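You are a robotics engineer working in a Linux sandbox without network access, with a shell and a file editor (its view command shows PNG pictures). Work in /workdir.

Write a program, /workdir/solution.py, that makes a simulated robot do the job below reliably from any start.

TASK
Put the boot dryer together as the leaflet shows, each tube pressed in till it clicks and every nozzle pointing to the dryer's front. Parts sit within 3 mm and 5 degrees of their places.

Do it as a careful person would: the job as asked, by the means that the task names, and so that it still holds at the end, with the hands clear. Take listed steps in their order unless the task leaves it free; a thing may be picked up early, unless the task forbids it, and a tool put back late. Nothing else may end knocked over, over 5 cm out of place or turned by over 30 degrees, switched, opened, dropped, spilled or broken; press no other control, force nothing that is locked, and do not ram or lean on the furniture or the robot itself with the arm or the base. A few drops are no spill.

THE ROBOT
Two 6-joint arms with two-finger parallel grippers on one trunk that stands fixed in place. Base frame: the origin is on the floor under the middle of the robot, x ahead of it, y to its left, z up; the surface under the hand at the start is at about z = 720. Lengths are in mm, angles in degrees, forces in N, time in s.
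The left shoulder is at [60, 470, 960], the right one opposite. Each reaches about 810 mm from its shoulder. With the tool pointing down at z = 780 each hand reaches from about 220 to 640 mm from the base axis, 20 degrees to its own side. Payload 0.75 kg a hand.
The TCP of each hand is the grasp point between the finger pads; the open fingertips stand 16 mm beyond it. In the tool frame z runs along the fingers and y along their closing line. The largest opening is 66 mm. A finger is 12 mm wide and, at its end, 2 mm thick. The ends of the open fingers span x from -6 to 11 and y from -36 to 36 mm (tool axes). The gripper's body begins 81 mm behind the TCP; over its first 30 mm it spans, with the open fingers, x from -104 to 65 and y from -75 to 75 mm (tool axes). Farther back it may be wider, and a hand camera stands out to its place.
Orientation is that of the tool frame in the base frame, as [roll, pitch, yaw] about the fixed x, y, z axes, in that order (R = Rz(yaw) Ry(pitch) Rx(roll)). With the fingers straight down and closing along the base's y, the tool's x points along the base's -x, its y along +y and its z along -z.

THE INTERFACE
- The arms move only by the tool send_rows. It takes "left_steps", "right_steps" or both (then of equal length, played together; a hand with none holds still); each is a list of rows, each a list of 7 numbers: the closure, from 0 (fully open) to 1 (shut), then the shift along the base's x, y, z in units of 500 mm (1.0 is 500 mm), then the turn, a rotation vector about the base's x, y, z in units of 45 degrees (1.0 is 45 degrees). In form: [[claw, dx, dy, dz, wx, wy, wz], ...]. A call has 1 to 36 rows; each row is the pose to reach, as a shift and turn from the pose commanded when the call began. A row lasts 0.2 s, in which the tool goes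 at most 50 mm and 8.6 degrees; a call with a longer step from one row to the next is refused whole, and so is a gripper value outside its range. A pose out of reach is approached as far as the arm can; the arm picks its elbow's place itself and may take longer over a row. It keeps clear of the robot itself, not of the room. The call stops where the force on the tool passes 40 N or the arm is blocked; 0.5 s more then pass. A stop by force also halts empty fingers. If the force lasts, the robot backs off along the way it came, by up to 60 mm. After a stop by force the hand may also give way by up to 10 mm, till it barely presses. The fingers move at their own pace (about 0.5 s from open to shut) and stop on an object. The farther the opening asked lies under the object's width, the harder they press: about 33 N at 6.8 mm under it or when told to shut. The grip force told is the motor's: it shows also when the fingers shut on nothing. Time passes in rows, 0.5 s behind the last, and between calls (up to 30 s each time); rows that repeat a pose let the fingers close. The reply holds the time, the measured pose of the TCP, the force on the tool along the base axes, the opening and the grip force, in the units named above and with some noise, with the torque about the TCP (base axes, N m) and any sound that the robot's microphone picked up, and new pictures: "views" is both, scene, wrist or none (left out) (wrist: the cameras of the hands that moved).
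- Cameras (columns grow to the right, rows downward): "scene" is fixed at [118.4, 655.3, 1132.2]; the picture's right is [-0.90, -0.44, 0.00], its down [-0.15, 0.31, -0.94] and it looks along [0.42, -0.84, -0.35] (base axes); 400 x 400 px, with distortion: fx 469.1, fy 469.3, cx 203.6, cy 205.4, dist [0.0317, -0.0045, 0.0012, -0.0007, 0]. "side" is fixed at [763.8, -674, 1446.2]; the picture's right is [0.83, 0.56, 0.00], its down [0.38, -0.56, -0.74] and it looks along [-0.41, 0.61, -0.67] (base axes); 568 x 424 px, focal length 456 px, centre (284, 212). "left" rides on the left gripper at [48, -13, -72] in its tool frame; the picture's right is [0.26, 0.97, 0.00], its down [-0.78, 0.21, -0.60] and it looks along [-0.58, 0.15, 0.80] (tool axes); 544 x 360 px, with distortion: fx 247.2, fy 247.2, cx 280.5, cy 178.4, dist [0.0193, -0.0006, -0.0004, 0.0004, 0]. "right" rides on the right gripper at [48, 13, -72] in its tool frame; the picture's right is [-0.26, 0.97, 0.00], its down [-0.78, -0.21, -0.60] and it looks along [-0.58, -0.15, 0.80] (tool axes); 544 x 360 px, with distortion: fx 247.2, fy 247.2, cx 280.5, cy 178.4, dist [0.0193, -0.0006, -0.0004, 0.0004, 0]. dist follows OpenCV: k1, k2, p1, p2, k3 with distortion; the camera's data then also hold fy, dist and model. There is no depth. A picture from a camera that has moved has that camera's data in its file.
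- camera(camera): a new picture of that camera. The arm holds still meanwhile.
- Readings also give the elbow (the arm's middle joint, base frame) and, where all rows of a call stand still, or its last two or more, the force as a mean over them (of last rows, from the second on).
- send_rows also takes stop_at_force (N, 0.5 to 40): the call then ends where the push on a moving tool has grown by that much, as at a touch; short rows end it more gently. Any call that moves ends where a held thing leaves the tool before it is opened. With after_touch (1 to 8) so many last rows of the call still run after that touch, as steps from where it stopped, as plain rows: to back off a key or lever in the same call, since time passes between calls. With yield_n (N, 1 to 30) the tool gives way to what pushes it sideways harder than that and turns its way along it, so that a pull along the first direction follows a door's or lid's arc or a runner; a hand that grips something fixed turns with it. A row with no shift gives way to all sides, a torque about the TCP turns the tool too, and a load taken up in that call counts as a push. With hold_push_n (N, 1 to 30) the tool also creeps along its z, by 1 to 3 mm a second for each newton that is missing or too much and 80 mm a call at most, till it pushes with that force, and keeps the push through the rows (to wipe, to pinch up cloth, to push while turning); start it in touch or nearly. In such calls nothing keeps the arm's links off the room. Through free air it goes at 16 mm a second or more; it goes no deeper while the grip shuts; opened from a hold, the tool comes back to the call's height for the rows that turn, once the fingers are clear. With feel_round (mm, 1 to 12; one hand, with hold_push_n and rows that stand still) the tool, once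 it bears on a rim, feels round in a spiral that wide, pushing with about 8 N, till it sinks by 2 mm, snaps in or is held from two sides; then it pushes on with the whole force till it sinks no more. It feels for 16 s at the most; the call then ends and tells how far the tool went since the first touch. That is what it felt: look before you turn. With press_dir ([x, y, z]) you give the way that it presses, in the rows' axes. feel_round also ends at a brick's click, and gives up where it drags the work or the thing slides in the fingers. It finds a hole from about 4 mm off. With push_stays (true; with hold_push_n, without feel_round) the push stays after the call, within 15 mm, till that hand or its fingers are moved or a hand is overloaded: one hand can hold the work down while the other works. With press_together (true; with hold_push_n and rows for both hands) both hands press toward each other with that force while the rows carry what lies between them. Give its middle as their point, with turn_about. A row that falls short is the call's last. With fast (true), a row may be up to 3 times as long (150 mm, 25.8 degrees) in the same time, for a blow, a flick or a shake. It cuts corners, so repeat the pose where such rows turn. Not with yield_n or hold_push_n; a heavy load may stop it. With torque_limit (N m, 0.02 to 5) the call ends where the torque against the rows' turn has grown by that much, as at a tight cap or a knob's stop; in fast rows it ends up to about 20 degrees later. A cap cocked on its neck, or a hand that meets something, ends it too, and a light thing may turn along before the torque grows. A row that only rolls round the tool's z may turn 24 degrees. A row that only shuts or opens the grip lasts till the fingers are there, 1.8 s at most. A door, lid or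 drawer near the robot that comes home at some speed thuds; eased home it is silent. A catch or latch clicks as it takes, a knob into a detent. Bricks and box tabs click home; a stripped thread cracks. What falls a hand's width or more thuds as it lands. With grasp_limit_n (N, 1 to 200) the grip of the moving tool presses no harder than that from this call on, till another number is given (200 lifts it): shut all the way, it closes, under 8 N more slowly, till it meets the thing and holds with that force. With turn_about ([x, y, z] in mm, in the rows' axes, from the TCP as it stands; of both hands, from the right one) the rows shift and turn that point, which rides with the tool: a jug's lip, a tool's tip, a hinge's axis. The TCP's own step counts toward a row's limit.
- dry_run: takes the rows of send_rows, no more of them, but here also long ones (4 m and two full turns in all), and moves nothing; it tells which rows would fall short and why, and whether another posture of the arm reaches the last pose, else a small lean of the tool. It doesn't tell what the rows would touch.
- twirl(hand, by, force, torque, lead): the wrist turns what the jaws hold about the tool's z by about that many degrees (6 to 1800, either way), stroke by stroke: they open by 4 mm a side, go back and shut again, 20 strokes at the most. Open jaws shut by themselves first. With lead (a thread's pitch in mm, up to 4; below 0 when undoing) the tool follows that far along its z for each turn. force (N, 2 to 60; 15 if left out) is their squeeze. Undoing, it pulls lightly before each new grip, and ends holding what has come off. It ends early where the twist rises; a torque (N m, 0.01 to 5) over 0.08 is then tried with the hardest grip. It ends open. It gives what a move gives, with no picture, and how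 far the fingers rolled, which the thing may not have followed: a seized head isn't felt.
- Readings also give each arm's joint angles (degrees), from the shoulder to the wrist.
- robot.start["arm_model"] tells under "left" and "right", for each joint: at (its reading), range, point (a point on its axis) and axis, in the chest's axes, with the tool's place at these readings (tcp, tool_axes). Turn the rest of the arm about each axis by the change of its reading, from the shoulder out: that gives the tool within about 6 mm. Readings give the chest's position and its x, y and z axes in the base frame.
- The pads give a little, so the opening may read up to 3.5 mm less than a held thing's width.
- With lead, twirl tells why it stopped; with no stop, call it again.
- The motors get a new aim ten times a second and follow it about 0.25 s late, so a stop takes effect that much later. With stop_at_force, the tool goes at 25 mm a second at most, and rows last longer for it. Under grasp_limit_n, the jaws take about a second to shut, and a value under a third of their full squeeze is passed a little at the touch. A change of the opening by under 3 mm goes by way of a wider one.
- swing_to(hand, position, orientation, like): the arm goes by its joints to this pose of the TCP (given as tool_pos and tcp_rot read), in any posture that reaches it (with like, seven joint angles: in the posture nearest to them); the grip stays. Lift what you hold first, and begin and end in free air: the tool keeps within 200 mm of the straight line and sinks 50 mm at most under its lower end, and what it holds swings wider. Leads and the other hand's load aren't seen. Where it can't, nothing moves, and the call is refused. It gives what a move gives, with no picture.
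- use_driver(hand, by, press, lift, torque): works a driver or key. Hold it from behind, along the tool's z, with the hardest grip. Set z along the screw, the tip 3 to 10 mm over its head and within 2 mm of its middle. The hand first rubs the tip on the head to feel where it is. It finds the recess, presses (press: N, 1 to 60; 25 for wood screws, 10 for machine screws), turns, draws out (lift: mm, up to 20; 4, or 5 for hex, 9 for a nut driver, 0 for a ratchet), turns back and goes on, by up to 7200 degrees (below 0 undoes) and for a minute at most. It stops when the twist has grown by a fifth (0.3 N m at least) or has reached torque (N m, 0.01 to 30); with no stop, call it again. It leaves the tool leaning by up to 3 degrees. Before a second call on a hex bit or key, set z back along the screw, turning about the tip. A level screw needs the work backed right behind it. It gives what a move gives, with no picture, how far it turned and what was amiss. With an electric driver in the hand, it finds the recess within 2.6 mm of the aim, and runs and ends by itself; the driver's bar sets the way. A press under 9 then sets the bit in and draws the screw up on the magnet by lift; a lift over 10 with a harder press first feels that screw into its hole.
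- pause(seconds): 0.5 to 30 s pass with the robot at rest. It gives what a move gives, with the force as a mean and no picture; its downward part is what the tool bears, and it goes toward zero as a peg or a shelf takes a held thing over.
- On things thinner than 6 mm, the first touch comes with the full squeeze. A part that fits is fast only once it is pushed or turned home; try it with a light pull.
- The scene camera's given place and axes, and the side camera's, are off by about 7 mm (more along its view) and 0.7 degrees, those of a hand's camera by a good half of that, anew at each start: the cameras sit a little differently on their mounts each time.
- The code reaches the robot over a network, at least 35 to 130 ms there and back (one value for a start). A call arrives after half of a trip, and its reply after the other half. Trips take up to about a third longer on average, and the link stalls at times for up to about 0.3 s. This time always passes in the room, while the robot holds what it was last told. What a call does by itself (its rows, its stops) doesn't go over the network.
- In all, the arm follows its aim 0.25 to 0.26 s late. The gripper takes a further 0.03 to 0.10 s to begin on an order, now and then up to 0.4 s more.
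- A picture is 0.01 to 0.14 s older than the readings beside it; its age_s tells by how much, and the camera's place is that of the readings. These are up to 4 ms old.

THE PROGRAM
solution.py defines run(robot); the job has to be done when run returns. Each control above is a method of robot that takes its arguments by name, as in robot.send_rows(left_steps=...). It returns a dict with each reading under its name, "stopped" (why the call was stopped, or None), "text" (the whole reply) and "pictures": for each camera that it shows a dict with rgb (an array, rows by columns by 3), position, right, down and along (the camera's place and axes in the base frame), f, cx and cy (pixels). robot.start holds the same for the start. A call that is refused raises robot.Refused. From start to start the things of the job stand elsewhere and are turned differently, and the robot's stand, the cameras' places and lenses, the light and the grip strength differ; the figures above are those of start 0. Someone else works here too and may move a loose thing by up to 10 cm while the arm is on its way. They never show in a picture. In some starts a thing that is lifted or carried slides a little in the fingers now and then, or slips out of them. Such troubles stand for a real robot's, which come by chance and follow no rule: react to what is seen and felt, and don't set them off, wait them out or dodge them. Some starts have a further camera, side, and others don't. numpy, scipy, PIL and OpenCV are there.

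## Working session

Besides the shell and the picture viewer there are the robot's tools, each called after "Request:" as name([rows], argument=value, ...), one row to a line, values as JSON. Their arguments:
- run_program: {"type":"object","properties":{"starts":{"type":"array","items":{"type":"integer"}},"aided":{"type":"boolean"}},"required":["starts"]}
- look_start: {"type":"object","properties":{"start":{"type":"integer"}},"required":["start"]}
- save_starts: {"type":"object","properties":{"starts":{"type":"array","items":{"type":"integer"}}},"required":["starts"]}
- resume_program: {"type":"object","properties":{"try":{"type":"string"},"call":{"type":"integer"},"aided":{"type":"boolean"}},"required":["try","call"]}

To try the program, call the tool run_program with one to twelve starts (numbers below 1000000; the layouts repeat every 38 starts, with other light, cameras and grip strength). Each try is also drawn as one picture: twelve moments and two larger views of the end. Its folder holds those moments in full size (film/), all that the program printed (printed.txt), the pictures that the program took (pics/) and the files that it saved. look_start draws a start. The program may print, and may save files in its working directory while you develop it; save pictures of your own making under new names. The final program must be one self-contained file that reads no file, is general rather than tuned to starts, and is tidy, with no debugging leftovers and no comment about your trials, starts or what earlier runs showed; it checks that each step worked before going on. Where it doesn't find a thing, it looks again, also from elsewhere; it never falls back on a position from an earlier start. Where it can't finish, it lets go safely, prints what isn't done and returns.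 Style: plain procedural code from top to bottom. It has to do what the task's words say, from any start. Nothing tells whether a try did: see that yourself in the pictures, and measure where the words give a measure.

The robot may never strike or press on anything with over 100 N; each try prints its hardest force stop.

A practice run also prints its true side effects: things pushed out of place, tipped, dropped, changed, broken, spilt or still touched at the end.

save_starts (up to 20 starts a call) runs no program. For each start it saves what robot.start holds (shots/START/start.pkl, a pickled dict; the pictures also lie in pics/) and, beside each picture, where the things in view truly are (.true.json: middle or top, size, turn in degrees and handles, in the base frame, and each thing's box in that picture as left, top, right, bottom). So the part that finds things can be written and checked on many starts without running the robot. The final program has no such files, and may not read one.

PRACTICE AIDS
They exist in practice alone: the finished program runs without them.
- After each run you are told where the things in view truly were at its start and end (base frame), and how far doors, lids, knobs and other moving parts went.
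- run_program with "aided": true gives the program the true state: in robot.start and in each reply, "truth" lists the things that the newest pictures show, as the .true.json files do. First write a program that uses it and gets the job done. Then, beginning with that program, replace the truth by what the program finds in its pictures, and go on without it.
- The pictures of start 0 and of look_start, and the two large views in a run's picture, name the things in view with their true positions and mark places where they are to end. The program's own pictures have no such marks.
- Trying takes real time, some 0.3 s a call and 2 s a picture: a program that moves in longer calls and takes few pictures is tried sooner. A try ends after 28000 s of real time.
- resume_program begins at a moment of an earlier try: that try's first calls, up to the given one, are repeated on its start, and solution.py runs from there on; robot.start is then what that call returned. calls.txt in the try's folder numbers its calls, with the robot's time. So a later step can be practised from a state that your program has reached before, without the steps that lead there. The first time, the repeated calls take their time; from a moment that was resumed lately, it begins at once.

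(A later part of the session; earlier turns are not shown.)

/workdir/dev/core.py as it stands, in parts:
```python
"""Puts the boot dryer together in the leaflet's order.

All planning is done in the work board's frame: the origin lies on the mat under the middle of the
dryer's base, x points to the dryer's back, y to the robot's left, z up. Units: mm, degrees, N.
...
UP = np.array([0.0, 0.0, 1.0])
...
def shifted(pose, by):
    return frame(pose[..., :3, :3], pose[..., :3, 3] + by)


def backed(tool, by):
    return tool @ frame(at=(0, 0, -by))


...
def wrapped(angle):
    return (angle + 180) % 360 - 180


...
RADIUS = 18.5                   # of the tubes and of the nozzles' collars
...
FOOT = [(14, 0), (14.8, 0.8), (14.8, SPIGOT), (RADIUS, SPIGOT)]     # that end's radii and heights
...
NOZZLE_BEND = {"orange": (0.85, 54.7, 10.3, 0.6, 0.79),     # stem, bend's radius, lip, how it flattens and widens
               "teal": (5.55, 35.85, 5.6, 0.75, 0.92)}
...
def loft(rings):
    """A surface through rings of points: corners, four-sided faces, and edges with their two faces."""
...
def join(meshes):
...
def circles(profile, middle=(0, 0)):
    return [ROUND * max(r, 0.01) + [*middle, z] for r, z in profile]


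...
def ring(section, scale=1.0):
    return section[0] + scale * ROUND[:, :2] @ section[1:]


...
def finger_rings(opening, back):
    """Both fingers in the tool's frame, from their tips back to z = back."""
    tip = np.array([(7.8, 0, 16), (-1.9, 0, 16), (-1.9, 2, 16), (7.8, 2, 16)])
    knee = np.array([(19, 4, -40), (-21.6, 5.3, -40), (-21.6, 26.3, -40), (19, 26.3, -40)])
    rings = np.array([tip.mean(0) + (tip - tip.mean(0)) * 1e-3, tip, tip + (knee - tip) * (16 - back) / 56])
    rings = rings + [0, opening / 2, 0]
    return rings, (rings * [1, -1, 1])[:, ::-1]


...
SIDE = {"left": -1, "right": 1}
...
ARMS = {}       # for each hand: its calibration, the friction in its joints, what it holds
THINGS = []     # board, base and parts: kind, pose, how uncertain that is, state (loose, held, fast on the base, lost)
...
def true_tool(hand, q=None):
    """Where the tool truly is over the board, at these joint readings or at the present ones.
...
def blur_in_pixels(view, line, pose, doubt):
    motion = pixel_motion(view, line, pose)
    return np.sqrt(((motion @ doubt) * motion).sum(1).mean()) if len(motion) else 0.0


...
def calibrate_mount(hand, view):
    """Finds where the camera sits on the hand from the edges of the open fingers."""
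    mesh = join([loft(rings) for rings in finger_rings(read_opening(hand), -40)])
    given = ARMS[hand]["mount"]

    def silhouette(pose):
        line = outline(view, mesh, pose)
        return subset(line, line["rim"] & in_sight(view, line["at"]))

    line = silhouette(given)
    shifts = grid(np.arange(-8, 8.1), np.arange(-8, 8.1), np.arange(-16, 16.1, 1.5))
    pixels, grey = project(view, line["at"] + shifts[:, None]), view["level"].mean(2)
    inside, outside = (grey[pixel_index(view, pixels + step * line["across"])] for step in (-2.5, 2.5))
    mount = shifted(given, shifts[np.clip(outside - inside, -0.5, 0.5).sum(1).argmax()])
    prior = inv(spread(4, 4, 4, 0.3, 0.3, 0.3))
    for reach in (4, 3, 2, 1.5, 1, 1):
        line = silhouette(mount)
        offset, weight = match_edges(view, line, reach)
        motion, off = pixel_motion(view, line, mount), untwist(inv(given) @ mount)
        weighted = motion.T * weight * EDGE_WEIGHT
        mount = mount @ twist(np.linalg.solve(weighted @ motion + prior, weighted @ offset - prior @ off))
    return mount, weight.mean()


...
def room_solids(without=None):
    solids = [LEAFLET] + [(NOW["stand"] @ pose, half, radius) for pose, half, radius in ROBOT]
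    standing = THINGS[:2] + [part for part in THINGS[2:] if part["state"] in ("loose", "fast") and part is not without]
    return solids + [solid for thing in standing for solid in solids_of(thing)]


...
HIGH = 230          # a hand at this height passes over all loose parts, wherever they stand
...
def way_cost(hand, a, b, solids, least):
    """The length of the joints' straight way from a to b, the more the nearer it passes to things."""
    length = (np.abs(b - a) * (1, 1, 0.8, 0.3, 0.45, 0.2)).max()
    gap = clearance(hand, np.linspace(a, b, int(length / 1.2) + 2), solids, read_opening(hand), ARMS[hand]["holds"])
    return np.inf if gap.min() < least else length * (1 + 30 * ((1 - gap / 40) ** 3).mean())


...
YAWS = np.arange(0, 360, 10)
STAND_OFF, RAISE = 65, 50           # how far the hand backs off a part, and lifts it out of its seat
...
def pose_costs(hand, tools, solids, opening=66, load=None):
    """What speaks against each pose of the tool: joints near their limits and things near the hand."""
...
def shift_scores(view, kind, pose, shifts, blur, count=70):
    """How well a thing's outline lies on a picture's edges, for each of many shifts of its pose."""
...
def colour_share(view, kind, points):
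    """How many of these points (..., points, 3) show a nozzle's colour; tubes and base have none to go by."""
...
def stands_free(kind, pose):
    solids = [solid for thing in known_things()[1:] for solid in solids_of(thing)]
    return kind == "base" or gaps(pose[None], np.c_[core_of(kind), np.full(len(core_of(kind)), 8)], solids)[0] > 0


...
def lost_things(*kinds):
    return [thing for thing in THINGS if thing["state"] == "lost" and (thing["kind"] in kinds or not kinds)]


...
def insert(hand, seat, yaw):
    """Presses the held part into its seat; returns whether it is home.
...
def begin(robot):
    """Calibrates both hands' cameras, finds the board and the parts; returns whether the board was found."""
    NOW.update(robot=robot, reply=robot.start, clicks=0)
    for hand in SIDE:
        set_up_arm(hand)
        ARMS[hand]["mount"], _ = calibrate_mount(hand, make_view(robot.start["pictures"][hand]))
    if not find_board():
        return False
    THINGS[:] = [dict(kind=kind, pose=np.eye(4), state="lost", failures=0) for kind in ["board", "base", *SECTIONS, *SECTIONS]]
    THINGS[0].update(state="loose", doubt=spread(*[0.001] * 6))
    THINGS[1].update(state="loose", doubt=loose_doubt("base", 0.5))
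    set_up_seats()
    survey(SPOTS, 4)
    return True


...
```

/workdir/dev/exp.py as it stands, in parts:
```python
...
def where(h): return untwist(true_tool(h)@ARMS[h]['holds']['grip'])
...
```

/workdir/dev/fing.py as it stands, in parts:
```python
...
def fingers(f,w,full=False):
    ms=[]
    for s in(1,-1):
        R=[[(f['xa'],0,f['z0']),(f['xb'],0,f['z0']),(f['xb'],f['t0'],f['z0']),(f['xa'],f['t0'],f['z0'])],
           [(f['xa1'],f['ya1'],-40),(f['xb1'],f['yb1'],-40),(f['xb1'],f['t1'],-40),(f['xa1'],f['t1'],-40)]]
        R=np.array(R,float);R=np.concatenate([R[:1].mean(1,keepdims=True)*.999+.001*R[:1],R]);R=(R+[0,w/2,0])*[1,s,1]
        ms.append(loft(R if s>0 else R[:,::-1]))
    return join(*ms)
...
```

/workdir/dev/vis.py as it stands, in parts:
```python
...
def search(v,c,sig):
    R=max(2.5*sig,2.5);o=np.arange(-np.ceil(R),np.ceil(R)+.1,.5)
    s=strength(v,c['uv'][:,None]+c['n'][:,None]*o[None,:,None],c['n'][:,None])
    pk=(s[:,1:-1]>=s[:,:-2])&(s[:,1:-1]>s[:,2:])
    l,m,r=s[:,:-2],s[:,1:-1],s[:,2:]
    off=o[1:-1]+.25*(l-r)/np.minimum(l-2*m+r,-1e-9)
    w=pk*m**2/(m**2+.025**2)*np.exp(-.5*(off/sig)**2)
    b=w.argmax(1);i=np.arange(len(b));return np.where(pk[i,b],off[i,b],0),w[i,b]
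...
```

```bash
cd /workdir; python3 - <<'E'
import re,glob,collections
for d in sorted(glob.glob('runs/020_*')):
    L=open(d+'/dbg.txt').read().splitlines()
    best=collections.defaultdict(list)
    for l in L:
        m=re.match(r'\s+#(\d+) look',l)
        h=re.search(r'(\w\w)\*:([\d.]+)/(\d+)(\([^)]*\))?',l)
        if m and h: best[int(m.group(1))].append((float(h.group(2)),int(m.group(1)),h.group(1),int(h.group(3)),h.group(4)))
    held=sorted(max(v,key=lambda x:x[0]*x[3]/(x[3]+20)) for v in best.values())
    print(d,held[:4])
E
grep -n -E 'look .*or\*' runs/020_start84/dbg.txt | cut -c1-220 | sed -n 1,70p
```

```text
runs/020_start104 [(0.66, 160, 'or', 107, '(1,0,-1 y-1.0)'), (0.7, 113, 'or', 234, '(0,0,-0 y-0.6 t1/1)'), (0.71, 76, 'lo', 137, '(1,-1,-2 t1/1)'), (0.72, 74, 'lo', 132, '(3,-0,-3 t1/1)')]
runs/020_start108 [(0.56, 153, 'or', 125, '(1,-1,-2 y4.0 t1/2)'), (0.6, 157, 'or', 124, '(1,-0,-0 y3.8 t0/1)'), (0.62, 155, 'or', 124, '(1,-0,-1 y4.1 t1/2)'), (0.63, 160, 'or', 124, '(0,-1,-1 y4.1)')]
runs/020_start109 [(0.65, 29, 'lo', 181, '(-0,-1,-0 t4/5)'), (0.66, 263, 'sh', 190, '(-0,0,0 t2/2)'), (0.67, 36, 'lo', 182, '(0,-1,-1 t0/1)'), (0.68, 33, 'lo', 182, '(-0,-2,-1 t0/1)')]
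runs/020_start113 [(0.52, 110, 'or', 101, '(1,3,-1 y-0.6 t2/0)'), (0.58, 140, 'or', 117, '(-1,2,-1 y-5.6)'), (0.62, 311, 'sh', 201, '(0,0,-1 t1/1)'), (0.67, 112, 'or', 176, '(0,3,-1 y-2.6 t2/1)')]
runs/020_start69 [(0.61, 335, 'sh', 180, '(0,-1,-0)'), (0.66, 29, 'lo', 176, '(-1,-2,-1 t5/5)'), (0.67, 337, 'sh', 198, '(-0,-1,-0)'), (0.69, 106, 'or', 244, '(-0,-0,-0 y-0.6)')]
runs/020_start72 [(0.6, 154, 'or', 125, '(1,0,-2 y2.9 t1/0)'), (0.62, 156, 'or', 126, '(1,-0,-1 y0.2 t2/2)'), (0.63, 163, 'or', 127, '(1,1,-1 y-0.3)'), (0.64, 158, 'or', 124, '(0,-1,-0 y4.0)')]
runs/020_start77 [(0.58, 259, 'sh', 193, '(-0,1,0 t3/3)'), (0.69, 294, 'sh', 200, '(-0,0,0)'), (0.69, 298, 'sh', 197, '(0,-0,0 t2/2)'), (0.71, 296, 'sh', 202, '(-0,0,-0)')]
runs/020_start84 [(0.61, 148, 'or', 109, '(1,0,-2 y1.4)'), (0.62, 152, 'or', 107, '(-0,-1,-1 y1.6)'), (0.63, 154, 'or', 106, '(-1,-1,-1 y0.6 t1/1)'), (0.64, 104, 'or', 85, '(0,1,-0 y0.1)')]
runs/020_start86 [(0.6, 277, 'sh', 208, '(-0,0,1 t1/0)'), (0.61, 275, 'sh', 206, '(-0,0,0)'), (0.62, 154, 'or', 118, '(-1,1,-1 y0.2 t1/1)'), (0.62, 156, 'or', 118, '(-0,0,-0 y-0.1)')]
runs/020_start88 [(0.29, 113, 'or', 235, '(-0,-2,4 y-6.1 t12/14)'), (0.5, 314, 'te', 401, '(1,-1,-1 y5.4 t1/1)'), (0.55, 71, 'lo', 171, '(1,1,-0 t1/1)'), (0.66, 110, 'or', 233, '(1,1,0 y0.1)')]
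runs/020_start92 [(0.33, 269, 'sh', 202, '(0,-0,3 t2/1)'), (0.4, 132, 'or', 96, '(0,-3,-2 y7.3 t1/0)'), (0.46, 103, 'or', 100, '(2,2,-1 y-0.8 t3/0)'), (0.51, 107, 'or', 177, '(2,-4,-1 y2.8 t17/18)')]
runs/020_start99 [(0.4, 68, 'lo', 179, '(-0,-2,3 t12/13)'), (0.53, 322, 'te', 412, '(0,-1,-0 y4.6 t0/1)'), (0.66, 247, 'sh', 170, '(0,-1,-0 t1/1)'), (0.66, 252, 'sh', 173, '(0,-1,-0 t0/1)')]
148:   #104 look r  [-0.2 -0.1 0.1 0.1 -0.1 0.0] bo:0.57/253 or*:0.64/85(0,1,-0 y0.1)
149:   #104 look r  [-0.1 -0.1 0.1 0.1 -0.1 0.0] bo:0.57/253 or*:0.29/131(5,8,-5 y0.1 t5/0)
151:   #106 look r  [-0.0 -0.2 0.0 -0.0 -0.0 0.1] bo:0.78/307 or*:0.74/134(-0,0,-1 y0.6 t0/1) te:0.51/39 te:0.57/61(0,1,-1 y-0.1 t1/0)
156:   #108 look r  [-0.1 0.4 -0.1 0.1 0.0 0.0] ba:0.62/38 or*:0.73/136(-0,-2,-1 y0.2 t2/3) lo:0.62/38
158:   #110 look r  [-0.2 0.2 0.1 0.0 -0.0 -0.1] ba:0.67/109(-1,-0,0 y0.0) lo:0.64/67(-1,-0,-0) or*:0.78/134(0,-1,-1 y-0.3 t0/1) lo:0.71/42
160:   #112 look r  [-0.3 -0.0 0.0 0.0 0.0 -0.0] ba:0.65/107(-1,-0,0 y-0.0) lo:0.61/66(-1,-0,-0) or*:0.77/137(1,-1,-0 y-0.2 t0/1) lo:0.72/41
163:   #115 look r  [-0.1 0.0 -0.1 0.0 0.0 0.0] ba:0.61/137(-1,-0,0 y-0.0) lo:0.57/95(-1,-1,-0) or*:0.78/141(-0,-1,-1 y-0.3 t0/1) lo:0.71/42
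183:   #133 look r  [-0.0 0.1 -0.0 -0.0 0.0 -0.0] ba:0.75/120(-0,-1,0 y0.0) lo:0.80/73(-0,-1,-1) or*:0.79/87(0,-1,-1 y0.3 t1/1) lo:0.65/43
205:   #146 look r  [0.0 -0.2 -0.1 -0.1 0.0 0.0] bo:0.80/196 or*:0.80/78(-0,0,-1 y1.2 t1/1)
207:   #148 look r  [0.2 0.2 -0.1 -0.1 -0.0 0.0] bo:0.85/120 or*:0.61/109(1,0,-2 y1.4) te:0.81/57
208:   #148 look r  [0.1 0.2 -0.1 -0.0 -0.0 0.0] bo:0.84/77 or*:0.27/104(-2,2,-19 y-2.7 t4/0) te:0.84/57
213:   #150 look r  [0.2 0.0 -0.1 0.1 -0.0 -0.1] bo:0.74/136 ba:0.74/137(0,-0,0 y-0.4) lo:0.73/107(-1,-1,-1) or*:0.72/107(0,-1,-2 y1.0 t2/2) te:0.48/85(0,-0,-0 y-0.0)
215:   #152 look r  [0.0 0.0 -0.0 0.1 -0.0 0.0] bo:0.81/94 ba:0.70/94(0,-0,0 y-0.3) lo:0.69/89(-0,-0,-1) or*:0.62/107(-0,-1,-1 y1.6) te:0.60/94(0,-0,-0 y-0.0)
216:   #152 look r  [0.0 0.1 -0.0 0.1 -0.0 0.0] bo:0.82/93 ba:0.68/96(0,-0,0 y-0.3) lo:0.68/91(-0,-0,-1) or*:0.27/344(11,-4,-16 y2.8 t5/0) te:0.60/94(0,-0,-0 y-0.0)
218:   #154 look r  [0.1 0.1 -0.0 0.1 -0.0 0.0] bo:0.81/87 ba:0.68/96(0,-0,0 y-0.3) lo:0.67/92(-0,-0,-1) or*:0.63/106(-1,-1,-1 y0.6 t1/1) te:0.56/73(0,-0,-0 y-0.0)
219:   #154 look r  [0.1 0.1 -0.0 0.1 -0.0 0.0] bo:0.81/88 ba:0.66/99(0,-0,0 y-0.3) lo:0.65/95(-0,-0,-1) or*:0.20/202(10,-2,-14 y-0.6 t4/1) te:0.57/73(-0,-0,-0 y-0.0)
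222:   #157 look r  [0.1 0.1 -0.1 0.1 -0.0 0.0] bo:0.80/108 ba:0.56/104(0,-0,0 y-0.3) lo:0.55/95(-1,-0,-1) or*:0.65/111(-0,-0,-0 y0.7) te:0.60/79(-0,-0,-0 y-0.0)
223:   #157 look r  [-0.7 0.3 -0.4 -0.0 -0.1 0.1] bo:0.78/109 ba:0.40/67(0,-0,0 y-0.3) lo:0.39/57 or*:0.37/165(6,-3,-4 y5.4 t14/0) te:0.58/78(-0,-0,-0 y0.0)
224:   #157 look r  [0.1 0.1 -0.0 0.0 -0.0 0.0] bo:0.80/108 ba:0.56/104(0,-0,0 y-0.3) lo:0.55/95(-1,-0,0) or*:0.66/111(0,-0,-0 y0.7) te:0.61/80(-0,-0,-0 y-0.0)
225:   #157 look r  [0.1 0.1 0.0 0.1 -0.0 0.0] bo:0.80/108 ba:0.57/107(0,-0,0 y-0.3) lo:0.56/98(-1,-0,1) or*:0.66/111(0,-0,-0 y0.7) te:0.62/80(-0,-0,-0 y-0.0)
246:   #176 look r  [0.1 0.3 -0.2 0.1 -0.0 0.0] bo:0.84/114 ba:0.80/96(-0,0,0 y-0.2) lo:0.78/79(-0,-0,-1) or*:0.84/84(-1,-1,-1 y0.9 t1/0) te:0.63/53
```

```bash
cd /workdir; cat tools/seg.sh; sh tools/seg.sh 020_start88 108 128 | cut -c1-230; echo; sh tools/seg.sh 020_start92 262 285 | cut -c1-230
```

```text
# seg.sh RUN FROM TO
awk -v a=$2 -v b=$3 '{ if (match($0,/#[0-9]+/)) n=substr($0,RSTART+1,RLENGTH-1)+0; if (n>=a && n<=b) print }' runs/$1/dbg.txt | sed -E "s/ *!! \['stops so far: [0-9]+, the hardest at [0-9]+ N'\]//; s/^ +//" | cut -c1-${4:-200}
#108 look r  [0.5 0.3 0.1 0.0 0.0 0.0] bo:0.62/224 ba:0.90/20 or*:0.76/150(-0,3,0 y-0.1 t2/0) or:0.72/37 te:0.64/31
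#109 mv r 234.9 9 [360.7 -356.7 811.3] F [5.5 -1.2 -8.2] w 35.1 q [ -12   38  121   63   78 -156]  
#110 look r  [-0.4 -0.7 -0.8 0.0 -0.1 -0.0] bo:0.73/231 ba:0.50/57 or*:0.66/233(1,1,0 y0.1) te:0.62/23 or:0.69/95(-0,1,-0 y-0.1 t1/0) te:0.60/46
#110 look r  [-0.3 -0.5 -0.7 0.0 -0.1 -0.0] bo:0.73/230 ba:0.50/57 or*:0.66/233(1,1,0 y0.2) te:0.68/22 or:0.70/93(-0,1,-0 y-0.4 t1/0) te:0.66/45
> set_down plan(7.5 right orange@[-59.7 -317.3 2.5] h35 t70 rel40) cpu 102
< choose_seat plan(7.5 right orange@[-59.7 -317.3 2.5] h35 t70 rel40) = [0 0]  
< choose_seat plan(7.5 right orange@[-59.7 -317.3 2.5] h35 t70 rel40) = [0 0]  
#111 mv r 254.3 35 [533.0 -127.2 1036.0] F [1.4 2.0 -3.7] w 35.0 q [ 45  17  93 -65  29  54]  
#112 mv r 256.5 8 [440.4 24.1 1144.9] F [1.0 2.3 -4.5] w 35.2 q [ 58  16  85 -94  17 105]  
#113 look r  [0.0 0.0 0.0 0.0 0.0 0.0] or*:0.29/235(-0,-2,4 y-6.1 t12/14)
#114 mv r 258.8 6 [451.1 38.0 1012.2] F [-1.6 -1.9 1.0] w 35.2 q [  57   26   88 -100   16  110]  
#115 look r  [0.0 0.0 0.0 0.0 0.0 0.0] or*:0.78/224(1,-1,3 y-1.5 t3/2)
#116 mv r 261.2 5 [450.3 40.4 1000.4] F [-4.2 -10.1 1.0] w 35.2 q [ 59  28  86 -89  21 100]  
#117 look r  [-2.7 0.4 -2.3 -0.1 0.0 0.3] ba:0.66/102(0,-1,0 y0.1) lo:0.66/102(-1,-1,-0) or*:0.78/224(-1,-1,1 y-1.2 t0/1)
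#118 mv r 263.0 2 [453.4 41.3 1000.0] F [-5.5 -9.9 0.6] w 35.2 q [ 59  29  85 -87  22  99]  
#119 mv r 264.0 2 [452.7 42.8 999.1] F [0.4 0.7 2.2] w 35.2 q [ 59  29  85 -91  21 103]  
#120 look r  [-0.3 -0.1 0.0 0.0 -0.0 0.0] ba:0.65/104(0,-1,0 y0.1) lo:0.65/104(-1,-1,-0) or*:0.80/222(-1,-0,1 y-0.7)
< hover right seat[41.6 74.3 198.2] 0 = True [-0.2 1.8 32.8] 
#121 mv r 265.4 2 [452.2 41.7 994.7] F [-3.5 -6.5 2.2] w 35.2 q [ 59  29  85 -89  21 101]  
#122 mv r 266.4 2 [455.0 40.5 993.0] F [-0.9 -2.0 2.1] w 35.2 q [ 59  29  85 -90  21 102]  
#123 mv r 267.4 2 [452.6 42.4 990.7] F [-0.5 -1.2 3.5] w 35.2 q [ 59  29  85 -91  22 103]  
#124 mv r 268.5 2 [453.1 41.6 988.4] F [-0.4 1.5 4.3] w 35.2 q [ 59  30  86 -92  22 104]  
#125 mv r 269.5 2 [453.6 40.5 985.0] F [1.0 0.8 2.7] w 35.2 q [ 59  30  86 -94  21 106]  
#126 mv r 270.5 2 [452.6 41.2 982.8] F [-1.1 -2.4 3.7] w 35.2 q [ 59  30  86 -94  21 107]  
#127 mv r 271.5 2 [452.7 41.1 976.1] F [-4.3 -8.6 1.8] w 35.2 q [ 59  30  86 -94  21 106]  
#128 mv r 272.5 2 [452.6 41.0 974.5] F [0.2 -2.3 2.2] w 35.2 q [ 59  30  86 -95  21 107]  

#262 mv l 522.6 4 [407.6 196.0 772.6] F [0.9 -1.2 3.2] w 65.8 q [ 58  45  95 -54  67 136]  
#263 look l  [-0.0 0.2 -0.1 0.0 0.0 -0.0] bo:0.91/44 sh:0.83/245(-0,0,0)
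#264 mv l 524.5 3 [407.6 196.0 771.6] F [1.5 -3.3 2.0] w 35.3 q [ 58  45  95 -55  66 136]  
#265 look l  [0.0 0.1 0.2 0.0 0.0 -0.0] bo:0.88/36 sh*:0.80/204(-0,0,0)
#266 mv l 527.7 9 [408.3 196.7 814.6] F [5.1 -6.7 -6.6] w 35.3 q [ 58  39  96 -53  70 132]  
#267 look l  [0.0 0.0 0.1 0.0 0.0 -0.0] bo:0.94/59 sh*:0.78/203(-1,-0,1)
> set_down plan(0.8 left short@[-60.2 320.3 -0.3] h42 t50 rel40) cpu 203
< choose_seat plan(0.8 left short@[-60.2 320.3 -0.3] h42 t50 rel40) = [0 30]  
< choose_seat plan(0.8 left short@[-60.2 320.3 -0.3] h42 t50 rel40) = [0 30]  
#268 mv l 534.2 13 [406.3 -16.5 952.6] F [1.3 -3.1 -5.7] w 34.9 q [ 65  30  80 -48  44  75]  
#269 look l  [-0.1 -0.0 0.0 0.0 -0.0 -0.0] bo:0.88/19 ba:0.74/223(-0,0,0 y0.0) lo:0.82/64(-0,-0,-1) sh:0.89/49 lo:0.72/24 sh*:0.33/202(0,-0,3 t2/1)
#270 mv l 536.5 5 [432.1 -73.1 878.2] F [-4.9 12.5 2.4] w 34.9 q [ 65  48  62 -52  44  78]  
#271 look l  [0.1 0.1 -0.0 0.0 -0.0 0.0] bo:0.87/23 ba:0.71/390(-0,-0,0 y0.0) lo:0.93/26 sh:0.67/101(-0,-0,-0) or:0.92/24 lo:0.85/43 sh*:0.84/198(-1,-0,-1 t1/1)
#272 mv l 538.7 2 [432.6 -77.4 873.1] F [-5.4 13.9 2.4] w 34.9 q [ 65  50  61 -52  44  79]  
#273 look l  [0.1 -0.1 -0.0 -0.0 0.1 0.0] bo:0.81/28 ba:0.73/386(-0,-0,0 y0.0) lo:0.96/23 sh:0.69/79(-0,-0,-1) or:0.83/29 lo:0.89/45 sh*:0.84/197(-0,-1,0 t0/1)
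#274 mv l 540.4 2 [433.2 -77.5 865.9] F [-4.5 9.7 2.9] w 34.9 q [ 65  50  61 -52  44  79]  
#275 mv l 541.4 2 [433.5 -77.4 863.6] F [0.3 -1.4 3.2] w 34.9 q [ 65  51  61 -52  43  80]  
#276 look l  [0.1 -0.2 -0.2 0.0 -0.0 0.0] bo:0.83/28 ba:0.72/370(-0,0,0 y-0.0) lo:0.92/19 sh:0.74/63(-0,-0,-1) or:0.83/33 lo:0.89/39 sh*:0.85/197(-0,0,-0 t0/1)
< hover left seat[-40.3 44.9 58.3] 300 = True [0.2 -1.0 30.7] 
#277 mv l 543.2 2 [433.0 -76.8 859.0] F [0.0 -2.7 2.3] w 34.9 q [ 65  51  62 -53  42  80]  
#278 mv l 544.2 2 [433.5 -75.5 856.9] F [-4.2 11.9 2.7] w 34.9 q [ 65  51  62 -53  43  80]  
#279 mv l 545.2 2 [434.4 -76.1 853.4] F [-5.0 9.4 2.8] w 34.9 q [ 65  52  61 -53  43  80]  
#280 mv l 546.2 2 [433.8 -77.0 851.2] F [1.5 -2.0 3.7] w 34.9 q [ 65  52  62 -54  42  81]  
#281 mv l 547.3 2 [433.1 -75.9 846.8] F [-4.9 13.9 3.0] w 34.9 q [ 65  52  61 -53  42  81]  
#282 mv l 548.3 2 [433.5 -76.3 845.9] F [0.6 -0.2 3.2] w 34.9 q [ 65  52  61 -54  42  82]  
#283 mv l 549.3 2 [433.3 -76.5 843.7] F [0.0 -2.3 3.8] w 34.9 q [ 65  52  62 -54  42  82]  
#284 mv l 550.3 2 [433.2 -76.4 840.6] F [0.0 -1.5 3.7] w 34.9 q [ 65  53  62 -55  42  83]  
#285 mv l 551.4 2 [433.1 -76.6 838.2] F [-1.1 1.6 3.5] w 34.9 q [ 65  53  62 -55  42  83]  
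```

```bash
cd /workdir; sh tools/seg.sh 020_start92 128 140 | cut -c1-230; echo; sh tools/seg.sh 020_start99 64 80 | cut -c1-230
```

```text
#128 mv r 309.2 2 [511.7 -58.6 969.7] F [4.8 8.1 14.0] w 35.7 q [ 52  38  59 -36  62  65]  
#129 mv r 310.2 2 [511.7 -58.6 969.7] F [2.5 2.8 9.1] w 35.7 q [ 52  38  59 -36  62  65]  
#130 mv r 311.2 2 [511.6 -58.7 969.8] F [-0.4 -0.6 5.6] w 35.7 q [ 52  38  59 -36  63  65]  
#131 mv r 312.2 2 [511.0 -59.1 969.9] F [-2.3 -4.3 2.3] w 35.7 q [ 52  38  59 -36  63  65]  
< lower right seat[41.1 75.0 198.7] 0 6 = True [2.1 -0.5 -1.3] 
#132 look r  [0.0 0.0 -0.0 -0.0 0.0 0.0] ba:0.76/155(-0,-0,1 y0.1) lo:0.86/56 or*:0.40/96(0,-3,-2 y7.3 t1/0) lo:0.69/93(-0,-0,-0)
#132 look r  [0.0 -0.0 0.0 -0.0 0.0 0.0] ba:0.63/182(-0,-0,1 y0.1) lo:0.86/56 or*:0.24/355(15,-2,-9 y-1.2 t8/0) lo:0.51/120(-0,-0,-1)
#132 look r  [-0.0 0.0 -0.0 0.0 0.0 0.0] ba:0.86/81(-0,-0,1 y0.1) lo:0.86/56 or*:0.32/445(10,-3,-2 y3.4 t40/0) lo:0.86/19
#132 look r  [-0.0 0.0 0.0 0.0 0.0 0.0] ba:0.88/108(-0,-0,1 y0.0) lo:0.86/56 or*:0.31/383(12,-2,-3 y3.5 t30/0) lo:0.91/46
< insert right seat[41.1 75.0 198.7] 0 = True [1.8 -0.3 -1.1] 
> turn_to right seat[41.5 74.9 198.5] 0 cpu 145
< turn_to right seat[41.5 74.9 198.5] 0 = None [1.8 -0.3 -1.1] 
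> let_go right seat[41.5 74.9 198.5] cpu 145
#133 mv r 323.0 3 [510.1 -60.1 968.5] F [1.4 0.9 2.8] w 66.0 q [ 52  38  59 -35  63  64]  
#134 mv r 325.1 7 [468.1 -55.6 1017.1] F [11.2 14.5 0.4] w 66.0 q [ 56  32  61 -35  69  65]  
#135 look r  [0.1 0.1 0.1 -0.0 -0.0 0.0] ba:0.59/512(-0,-0,1 y0.1) lo:0.85/108(-0,-0,-1) or:0.47/349(-1,-2,-0 y6.0) lo:0.82/51
#135 look r  [-0.0 0.0 0.2 -0.0 -0.0 0.0] ba:0.87/505(-0,-0,0 y0.1) lo:0.85/108(-0,-0,-1) or:0.88/342(1,-1,-1 y0.1) lo:0.82/51
< sits_right seat[41.6 74.7 198.5] orange@[42.6 74.4 197.2] 2.35 = False  [1.0 -0.3 -1.3] yaw -7.0 lean 0.4
< work_on seat? = True  
> work_on seat[41.6 74.7 198.5] cpu 147
> grasp plan(0.9 right orange@[42.6 74.4 197.2] h33 t80 rel0) cpu 149
#136 mv r 333.7 13 [442.8 -66.6 1086.7] F [6.6 12.5 -1.2] w 66.0 q [ 66  24  84 -89  71 120]  
#137 look r  [0.0 0.0 0.0 0.0 0.0 0.0] 
#138 mv r 335.8 5 [447.5 -56.5 976.1] F [-0.2 -3.2 3.3] w 66.0 q [ 66  36  85 -89  72 121]  
#139 look r  [-0.3 -0.1 -0.5 -0.1 -0.0 0.1] ba:0.73/383(-0,-0,1 y-0.0) lo:0.64/49 or:0.72/286(1,-1,-1 y-0.1) lo:0.88/48
#140 mv r 337.7 4 [478.6 -60.2 964.8] F [-7.5 -10.3 2.9] w 66.0 q [ 63  39  81 -90  69 119]  

#64 look l  [-0.0 0.0 -0.1 0.0 -0.0 -0.0] bo:0.72/28 ba:0.86/28 lo*:0.73/181(-0,-0,0) sh:0.54/22
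#65 mv l 172.4 9 [569.6 234.3 811.7] F [12.3 -1.6 -7.7] w 34.9 q [   8   49   83   75   59 -119]  
#66 look l  [-0.2 -0.2 0.0 0.0 -0.1 -0.1] bo:0.81/28 ba:0.72/85(-0,-0,0 y0.0) lo*:0.77/180(-0,-1,0) sh:0.62/58
> set_down plan(1.3 left long@[54.8 319.6 -0.0] h42 t60 rel-80) cpu 106
< choose_seat plan(1.3 left long@[54.8 319.6 -0.0] h42 t60 rel-80) = [0 1]  
< choose_seat plan(1.3 left long@[54.8 319.6 -0.0] h42 t60 rel-80) = [0 1]  
#67 mv l 179.6 14 [562.3 -12.9 1013.3] F [11.1 -7.4 -5.0] w 34.9 q [ 36  40  62  67  32 -82]  
#68 look l  [1.0 -0.0 -0.8 0.2 -0.0 0.0] ba:0.55/62(-0,-0,0 y0.0) lo*:0.40/179(-0,-2,3 t12/13) lo:0.55/62(-0,-0,-1)
#69 mv l 182.1 6 [552.8 -6.4 877.9] F [-5.1 2.3 3.6] w 34.9 q [ 36  50  65  70  32 -84]  
#70 look l  [0.4 0.7 -0.8 0.1 -0.1 0.0] bo:0.73/25 ba:0.68/185(-0,-1,0 y-0.0) lo*:0.80/182(-1,-2,-0 t1/1) or:0.78/35 te:0.72/53 lo:0.81/50 or:0.70/42 te:0.65/16
#71 mv l 184.4 2 [554.8 -9.9 867.5] F [-10.7 8.2 3.4] w 34.9 q [ 36  52  63  69  32 -83]  
#72 look l  [-0.2 -0.1 -0.6 -0.0 -0.1 0.0] bo:0.73/27 ba:0.68/270(-0,-1,0 y-0.1) lo*:0.79/183(0,-1,0) or:0.87/31 te:0.74/49 lo:0.81/43 or:0.67/39
#73 mv l 186.2 2 [555.5 -11.1 862.8] F [-11.4 7.8 2.7] w 34.9 q [ 36  53  62  68  33 -82]  
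#74 mv l 187.2 2 [555.5 -11.4 859.6] F [1.3 -1.5 2.3] w 34.9 q [ 36  53  62  69  33 -84]  
#75 look l  [-0.0 -0.1 -0.0 -0.0 -0.0 -0.0] bo:0.59/25 ba:0.70/305(-0,-1,0 y-0.0) lo*:0.81/184(-0,-1,0) or:0.87/31 te:0.75/46 lo:0.80/37 or:0.70/32
< hover left seat[41.9 74.7 58.1] 10 = True [0.7 -1.0 30.0] 
#76 mv l 189.1 2 [555.2 -10.1 856.9] F [1.0 0.3 2.0] w 34.9 q [ 36  53  62  70  33 -84]  
#77 mv l 190.1 2 [554.7 -10.2 852.3] F [-9.9 7.4 3.1] w 34.9 q [ 36  54  62  70  33 -85]  
#78 mv l 191.1 2 [554.5 -10.5 849.2] F [-9.9 7.3 4.2] w 34.9 q [ 36  54  62  70  33 -85]  
#79 mv l 192.2 2 [557.8 -10.9 848.9] F [-3.0 1.9 2.0] w 34.9 q [ 36  54  62  72  32 -87]  
#80 mv l 193.2 2 [554.9 -10.8 846.2] F [-5.0 3.3 3.5] w 34.9 q [ 36  54  62  71  33 -86]  
```

```bash
cd /workdir; cp -r src src_v6; awk 'length>130{print FILENAME":"FNR": "$0}' src/*.py; grep -n calibrate_mount -r tools dev/*.py | grep -v core.py | head
```

```text
src/a_geometry.py:196:     return join([loft(circles([(0, 0), *FOOT, (RADIUS, 31), (0, 31)])), loft([ring(section) for section in sections[2:]] + mouth)])
src/c_vision.py:174:     rounds = [(5000, 1.2, 5), (2500, 0.3, 3), (2500, 0.15, 2)] if blur_in_pixels(view, line, pose, doubt) > 8 else [(2500, 1.2, 2)]
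src/c_vision.py:177:         draws = best[np.arange(count) % len(best)] + width * random.normal(size=(count, 6)) * np.linspace(0, 1.5, count)[:, None] ** 0.4
src/e_motion.py:91:         choices.append([(way_cost(hand, q, via, solids, least) + (0 if low_way else max(HIGH - true_tool(hand, via)[2, 3], 0)), via)
src/f_plan.py:35:     cost = np.where((palm < 4) | (fingers < 0) | (lens < 19), np.inf, 2 * np.maximum(1 - palm / 14, 0) + np.maximum(1 - fingers / 1.5, 0))
src/f_plan.py:68:     for way, opening in ((backed(flat, STAND_OFF), 66), (shifted(flat, RAISE * UP), 2 * RADIUS), (backed(flat, STAND_OFF / 2), 66)):
src/g_find.py:158:             scores += shift_scores(view, kind, pose, shifts, blur) + 0.5 * colour_share(view, kind, points) * (kind in NOZZLE_BEND)
src/g_find.py:202:         weak += [(match, kind, pose) for match, kind, pose in finds if match > 0.25 and lost_things(kind) and stands_free(kind, pose)]
src/g_find.py:219:         costs = pose_costs(hand, tools, room_solids(), load=ARMS[hand]["holds"]) + tilt / 15 + np.abs(wrapped(YAWS - azimuth)) / 30
src/g_find.py:220:         options.append((costs.min() + 2 * (spot[1] * SIDE[hand] > 0) + 20 * bool(ARMS[hand]["holds"]), hand, tools[costs.argmin()]))
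src/h_job.py:161:         if seat["on"] is not THINGS[0] and not (is_there(view, THINGS[1]) and is_there(view, seat["on"])) and not part["inspected"]:
tools/lock_test.py:8:        set_up_arm(h);m,_=calibrate_mount(h,make_view(d['pictures'][h]));res=[]
dev/exp.py:12:        set_up_arm(h);ARMS[h]['stand']=frame(at=-NOW['b']);ARMS[h]['mount'],q=calibrate_mount(h,make_view(robot.start['pictures'][h]));say('mount',h,q)
```

```bash
cd /workdir; python3 - <<'E'
def rep(f,a,b):
    s=open('src/'+f).read(); assert s.count(a)==1,(f,a,s.count(a)); open('src/'+f,'w').write(s.replace(a,b))
rep('a_geometry.py','''    return join([loft(circles([(0, 0), *FOOT, (RADIUS, 31), (0, 31)])), loft([ring(section) for section in sections[2:]] + mouth)])
''','''    collar = loft(circles([(0, 0), *FOOT, (RADIUS, 31), (0, 31)]))
    return join([collar, loft([ring(section) for section in sections[2:]] + mouth)])
''')
rep('c_vision.py','''    rounds = [(5000, 1.2, 5), (2500, 0.3, 3), (2500, 0.15, 2)] if blur_in_pixels(view, line, pose, doubt) > 8 else [(2500, 1.2, 2)]
''','''    vague = blur_in_pixels(view, line, pose, doubt) > 8
    rounds = [(5000, 1.2, 5), (2500, 0.3, 3), (2500, 0.15, 2)] if vague else [(2500, 1.2, 2)]
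''')
rep('c_vision.py','''        draws = best[np.arange(count) % len(best)] + width * random.normal(size=(count, 6)) * np.linspace(0, 1.5, count)[:, None] ** 0.4
''','''        scatter = width * random.normal(size=(count, 6)) * np.linspace(0, 1.5, count)[:, None] ** 0.4
        draws = best[np.arange(count) % len(best)] + scatter
''')
rep('c_vision.py','''    return mount, weight.mean()
''','''    return mount
''')
rep('h_job.py','''ARMS[hand]["mount"], _ = calibrate_mount''','''ARMS[hand]["mount"] = calibrate_mount''')
rep('e_motion.py','''        choices.append([(way_cost(hand, q, via, solids, least) + (0 if low_way else max(HIGH - true_tool(hand, via)[2, 3], 0)), via)
                        for via in vias])
''','''        too_low = [0 if low_way else max(HIGH - true_tool(hand, via)[2, 3], 0) for via in vias]
        choices.append([(way_cost(hand, q, via, solids, least) + low, via) for via, low in zip(vias, too_low)])
''')
rep('f_plan.py','''    cost = np.where((palm < 4) | (fingers < 0) | (lens < 19), np.inf, 2 * np.maximum(1 - palm / 14, 0) + np.maximum(1 - fingers / 1.5, 0))
''','''    touches = (palm < 4) | (fingers < 0) | (lens < 19)
    cost = np.where(touches, np.inf, 2 * np.maximum(1 - palm / 14, 0) + np.maximum(1 - fingers / 1.5, 0))
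''')
rep('f_plan.py','''    for way, opening in ((backed(flat, STAND_OFF), 66), (shifted(flat, RAISE * UP), 2 * RADIUS), (backed(flat, STAND_OFF / 2), 66)):
''','''    for way, opening in ((backed(flat, STAND_OFF), 66), (shifted(flat, RAISE * UP), 2 * RADIUS),
                         (backed(flat, STAND_OFF / 2), 66)):
''')
rep('g_find.py','''            scores += shift_scores(view, kind, pose, shifts, blur) + 0.5 * colour_share(view, kind, points) * (kind in NOZZLE_BEND)
''','''            colour = colour_share(view, kind, points) * (kind in NOZZLE_BEND)
            scores += shift_scores(view, kind, pose, shifts, blur) + 0.5 * colour
''')
rep('g_find.py','''        weak += [(match, kind, pose) for match, kind, pose in finds if match > 0.25 and lost_things(kind) and stands_free(kind, pose)]
''','''        weak += [(match, kind, pose) for match, kind, pose in finds
                 if match > 0.25 and lost_things(kind) and stands_free(kind, pose)]
''')
rep('g_find.py','''        costs = pose_costs(hand, tools, room_solids(), load=ARMS[hand]["holds"]) + tilt / 15 + np.abs(wrapped(YAWS - azimuth)) / 30
        options.append((costs.min() + 2 * (spot[1] * SIDE[hand] > 0) + 20 * bool(ARMS[hand]["holds"]), hand, tools[costs.argmin()]))
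''','''        load, far_side = ARMS[hand]["holds"], spot[1] * SIDE[hand] > 0
        costs = pose_costs(hand, tools, room_solids(), load=load) + tilt / 15 + np.abs(wrapped(YAWS - azimuth)) / 30
        options.append((costs.min() + 2 * far_side + 20 * bool(load), hand, tools[costs.argmin()]))
''')
rep('h_job.py','''        if seat["on"] is not THINGS[0] and not (is_there(view, THINGS[1]) and is_there(view, seat["on"])) and not part["inspected"]:
''','''        seat_seen = seat["on"] is THINGS[0] or is_there(view, THINGS[1]) and is_there(view, seat["on"])
        if not seat_seen and not part["inspected"]:
''')
rep('h_job.py','''in the tool's frame

def is_there''','''in the tool's frame


def is_there''')
# two blank lines before every section heading
import re,glob
for f in sorted(glob.glob('src/*.py'))[1:]:
    s=open(f).read()
    open(f,'w').write('\n\n'+s.lstrip('\n'))
E
sh dev/build.sh; grep -n -B3 -A2 '^# ------' dev/core.py | head -150; awk 'length>130' dev/core.py; python3 -c "
import sys;sys.path.insert(0,'dev');import time;t=time.time();import core;print(time.time()-t)"
```

```text
9-from scipy.linalg import block_diag
10-from scipy.spatial.transform import Rotation
11-
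12:# ---------------------------------------------------------------- poses
13-
14-UP = np.array([0.0, 0.0, 1.0])
--
95-    return np.stack(np.meshgrid(*axes, indexing="ij"), -1).reshape(-1, len(axes))
96-
97-
98:# ---------------------------------------------------------------- shapes of the things
99-
100-RADIUS = 18.5                   # of the tubes and of the nozzles' collars
--
216-
217-
218-
219:# ---------------------------------------------------------------- what is known while the job goes on
220-
221-SIDE = {"left": -1, "right": 1}
--
224-THINGS = []     # board, base and parts: kind, pose, how uncertain that is, state (loose, held, fast on the base, lost)
225-SEATS = []      # the eight places on the dryer in the leaflet's order, each with the part that is fitted there
226-
227:# ---------------------------------------------------------------- the arms' geometry
228-
229-UPPER_ARM, FOREARM, HAND, ELBOW_OFFSET = 305.9, 300.0, 200.0, 11.31
--
326-                      mount=inv(camera_pose(NOW["reply"]["pictures"][hand])) @ read_tool(hand))
327-
328-
329:# ---------------------------------------------------------------- pictures and the edges in them
330-
331-NEAR, FAR = 40, 5000        # the depths between which the models match what a camera shows
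--
520-    return {key: np.concatenate([line[key] for line in lines]) for key in lines[0]}
521-
522-
523:# ---------------------------------------------------------------- fitting the models to a picture
524-
525-EDGE_WEIGHT = 0.3       # what one matched edge point tells, in 1 / pixel ** 2
--
670-            state.update(kept)
671-
672-
673:# ---------------------------------------------------------------- keeping clear of things
674-
675-TIGHT, ROOMY = 8, 22        # a narrow gap between the hand and a thing, and a comfortable one
--
752-                   gaps(inv(forearm) @ tool, np.vstack(balls), [post(0, FOREARM - 30, 25)])], axis=0)
753-
754-
755:# ---------------------------------------------------------------- moving
756-
757-PARKED = np.array([0.0, -35, 110, 0, 90, 0])
--
892-    return joint_room(end) > -3 and follow(hand, way[1][:-1] + [end])
893-
894-
895:# ---------------------------------------------------------------- choosing how to take a part and where to set it
896-
897-YAWS = np.arange(0, 360, 10)
--
1063-    return YAWS[steps.flat[(np.cumsum(0.1 + 0.1 * table, 1) + table + plan["standing"][0][steps]).argmin()]]
1064-
1065-
1066:# ---------------------------------------------------------------- finding the board and the parts
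1067-
1068-TABLE_HEIGHT = 720
--
1327-    return survey(two_sides(x, y) + sorted(SPOTS, key=lambda spot: np.hypot(spot[0] - x, spot[1] - y)), 2)
1328-
1329-
1330:# ---------------------------------------------------------------- checking
1331-
1332-PADS = np.array([3.0, 0, 6])        # the point between the finger pads, in the tool's frame
--
1421-            seat["part"] = None
1422-
1423-
1424:# ---------------------------------------------------------------- taking a part and setting it in
1425-
1426-
--
1631-    return seat is goal and home
1632-
1633-
1634:# ---------------------------------------------------------------- the job
1635-
1636-
5.466717958450317
```

```bash
cd /workdir; python3 - <<'E'
import glob
for f in sorted(glob.glob('src/*.py')):
    s=open(f).read().rstrip('\n')+'\n'
    open(f,'w').write(s)
f='src/a_geometry.py'
s=open(f).read()
a='''"""Puts the boot dryer together in the leaflet's order.

All planning'''
b='''"""Puts the boot dryer together in the leaflet's order: long tubes, orange nozzles, short tubes, teal nozzles.

Models of the board, the base and the parts are fitted to the edges in the hand cameras' pictures. Each
picture corrects the arm's calibration, the things' poses and the way in which a held part lies in the fingers.

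All planning'''
assert a in s
open(f,'w').write(s.replace(a,b))
E
sh dev/build.sh; python3 - <<'E'
s=open('/workdir/dev/core.py').read()
print('\n\n\n\n' in s, len(s.splitlines()))
import re
print([l for l in s.splitlines() if re.search(r'open\(|pickle|import |truth|start \d|trial|debug',l)])
E
cp dev/core.py solution.py; head -16 solution.py
```

```text
False 1729
['import cv2', 'import numpy as np', 'from numpy.linalg import inv, norm', 'from scipy.linalg import block_diag', 'from scipy.spatial.transform import Rotation']
"""Puts the boot dryer together in the leaflet's order: long tubes, orange nozzles, short tubes, teal nozzles.

Models of the board, the base and the parts are fitted to the edges in the hand cameras' pictures. Each
picture corrects the arm's calibration, the things' poses and the way in which a held part lies in the fingers.

All planning is done in the work board's frame: the origin lies on the mat under the middle of the
dryer's base, x points to the dryer's back, y to the robot's left, z up. Units: mm, degrees, N.
"""
import cv2
import numpy as np
from numpy.linalg import inv, norm
from scipy.linalg import block_diag
from scipy.spatial.transform import Rotation

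# ---------------------------------------------------------------- poses
```

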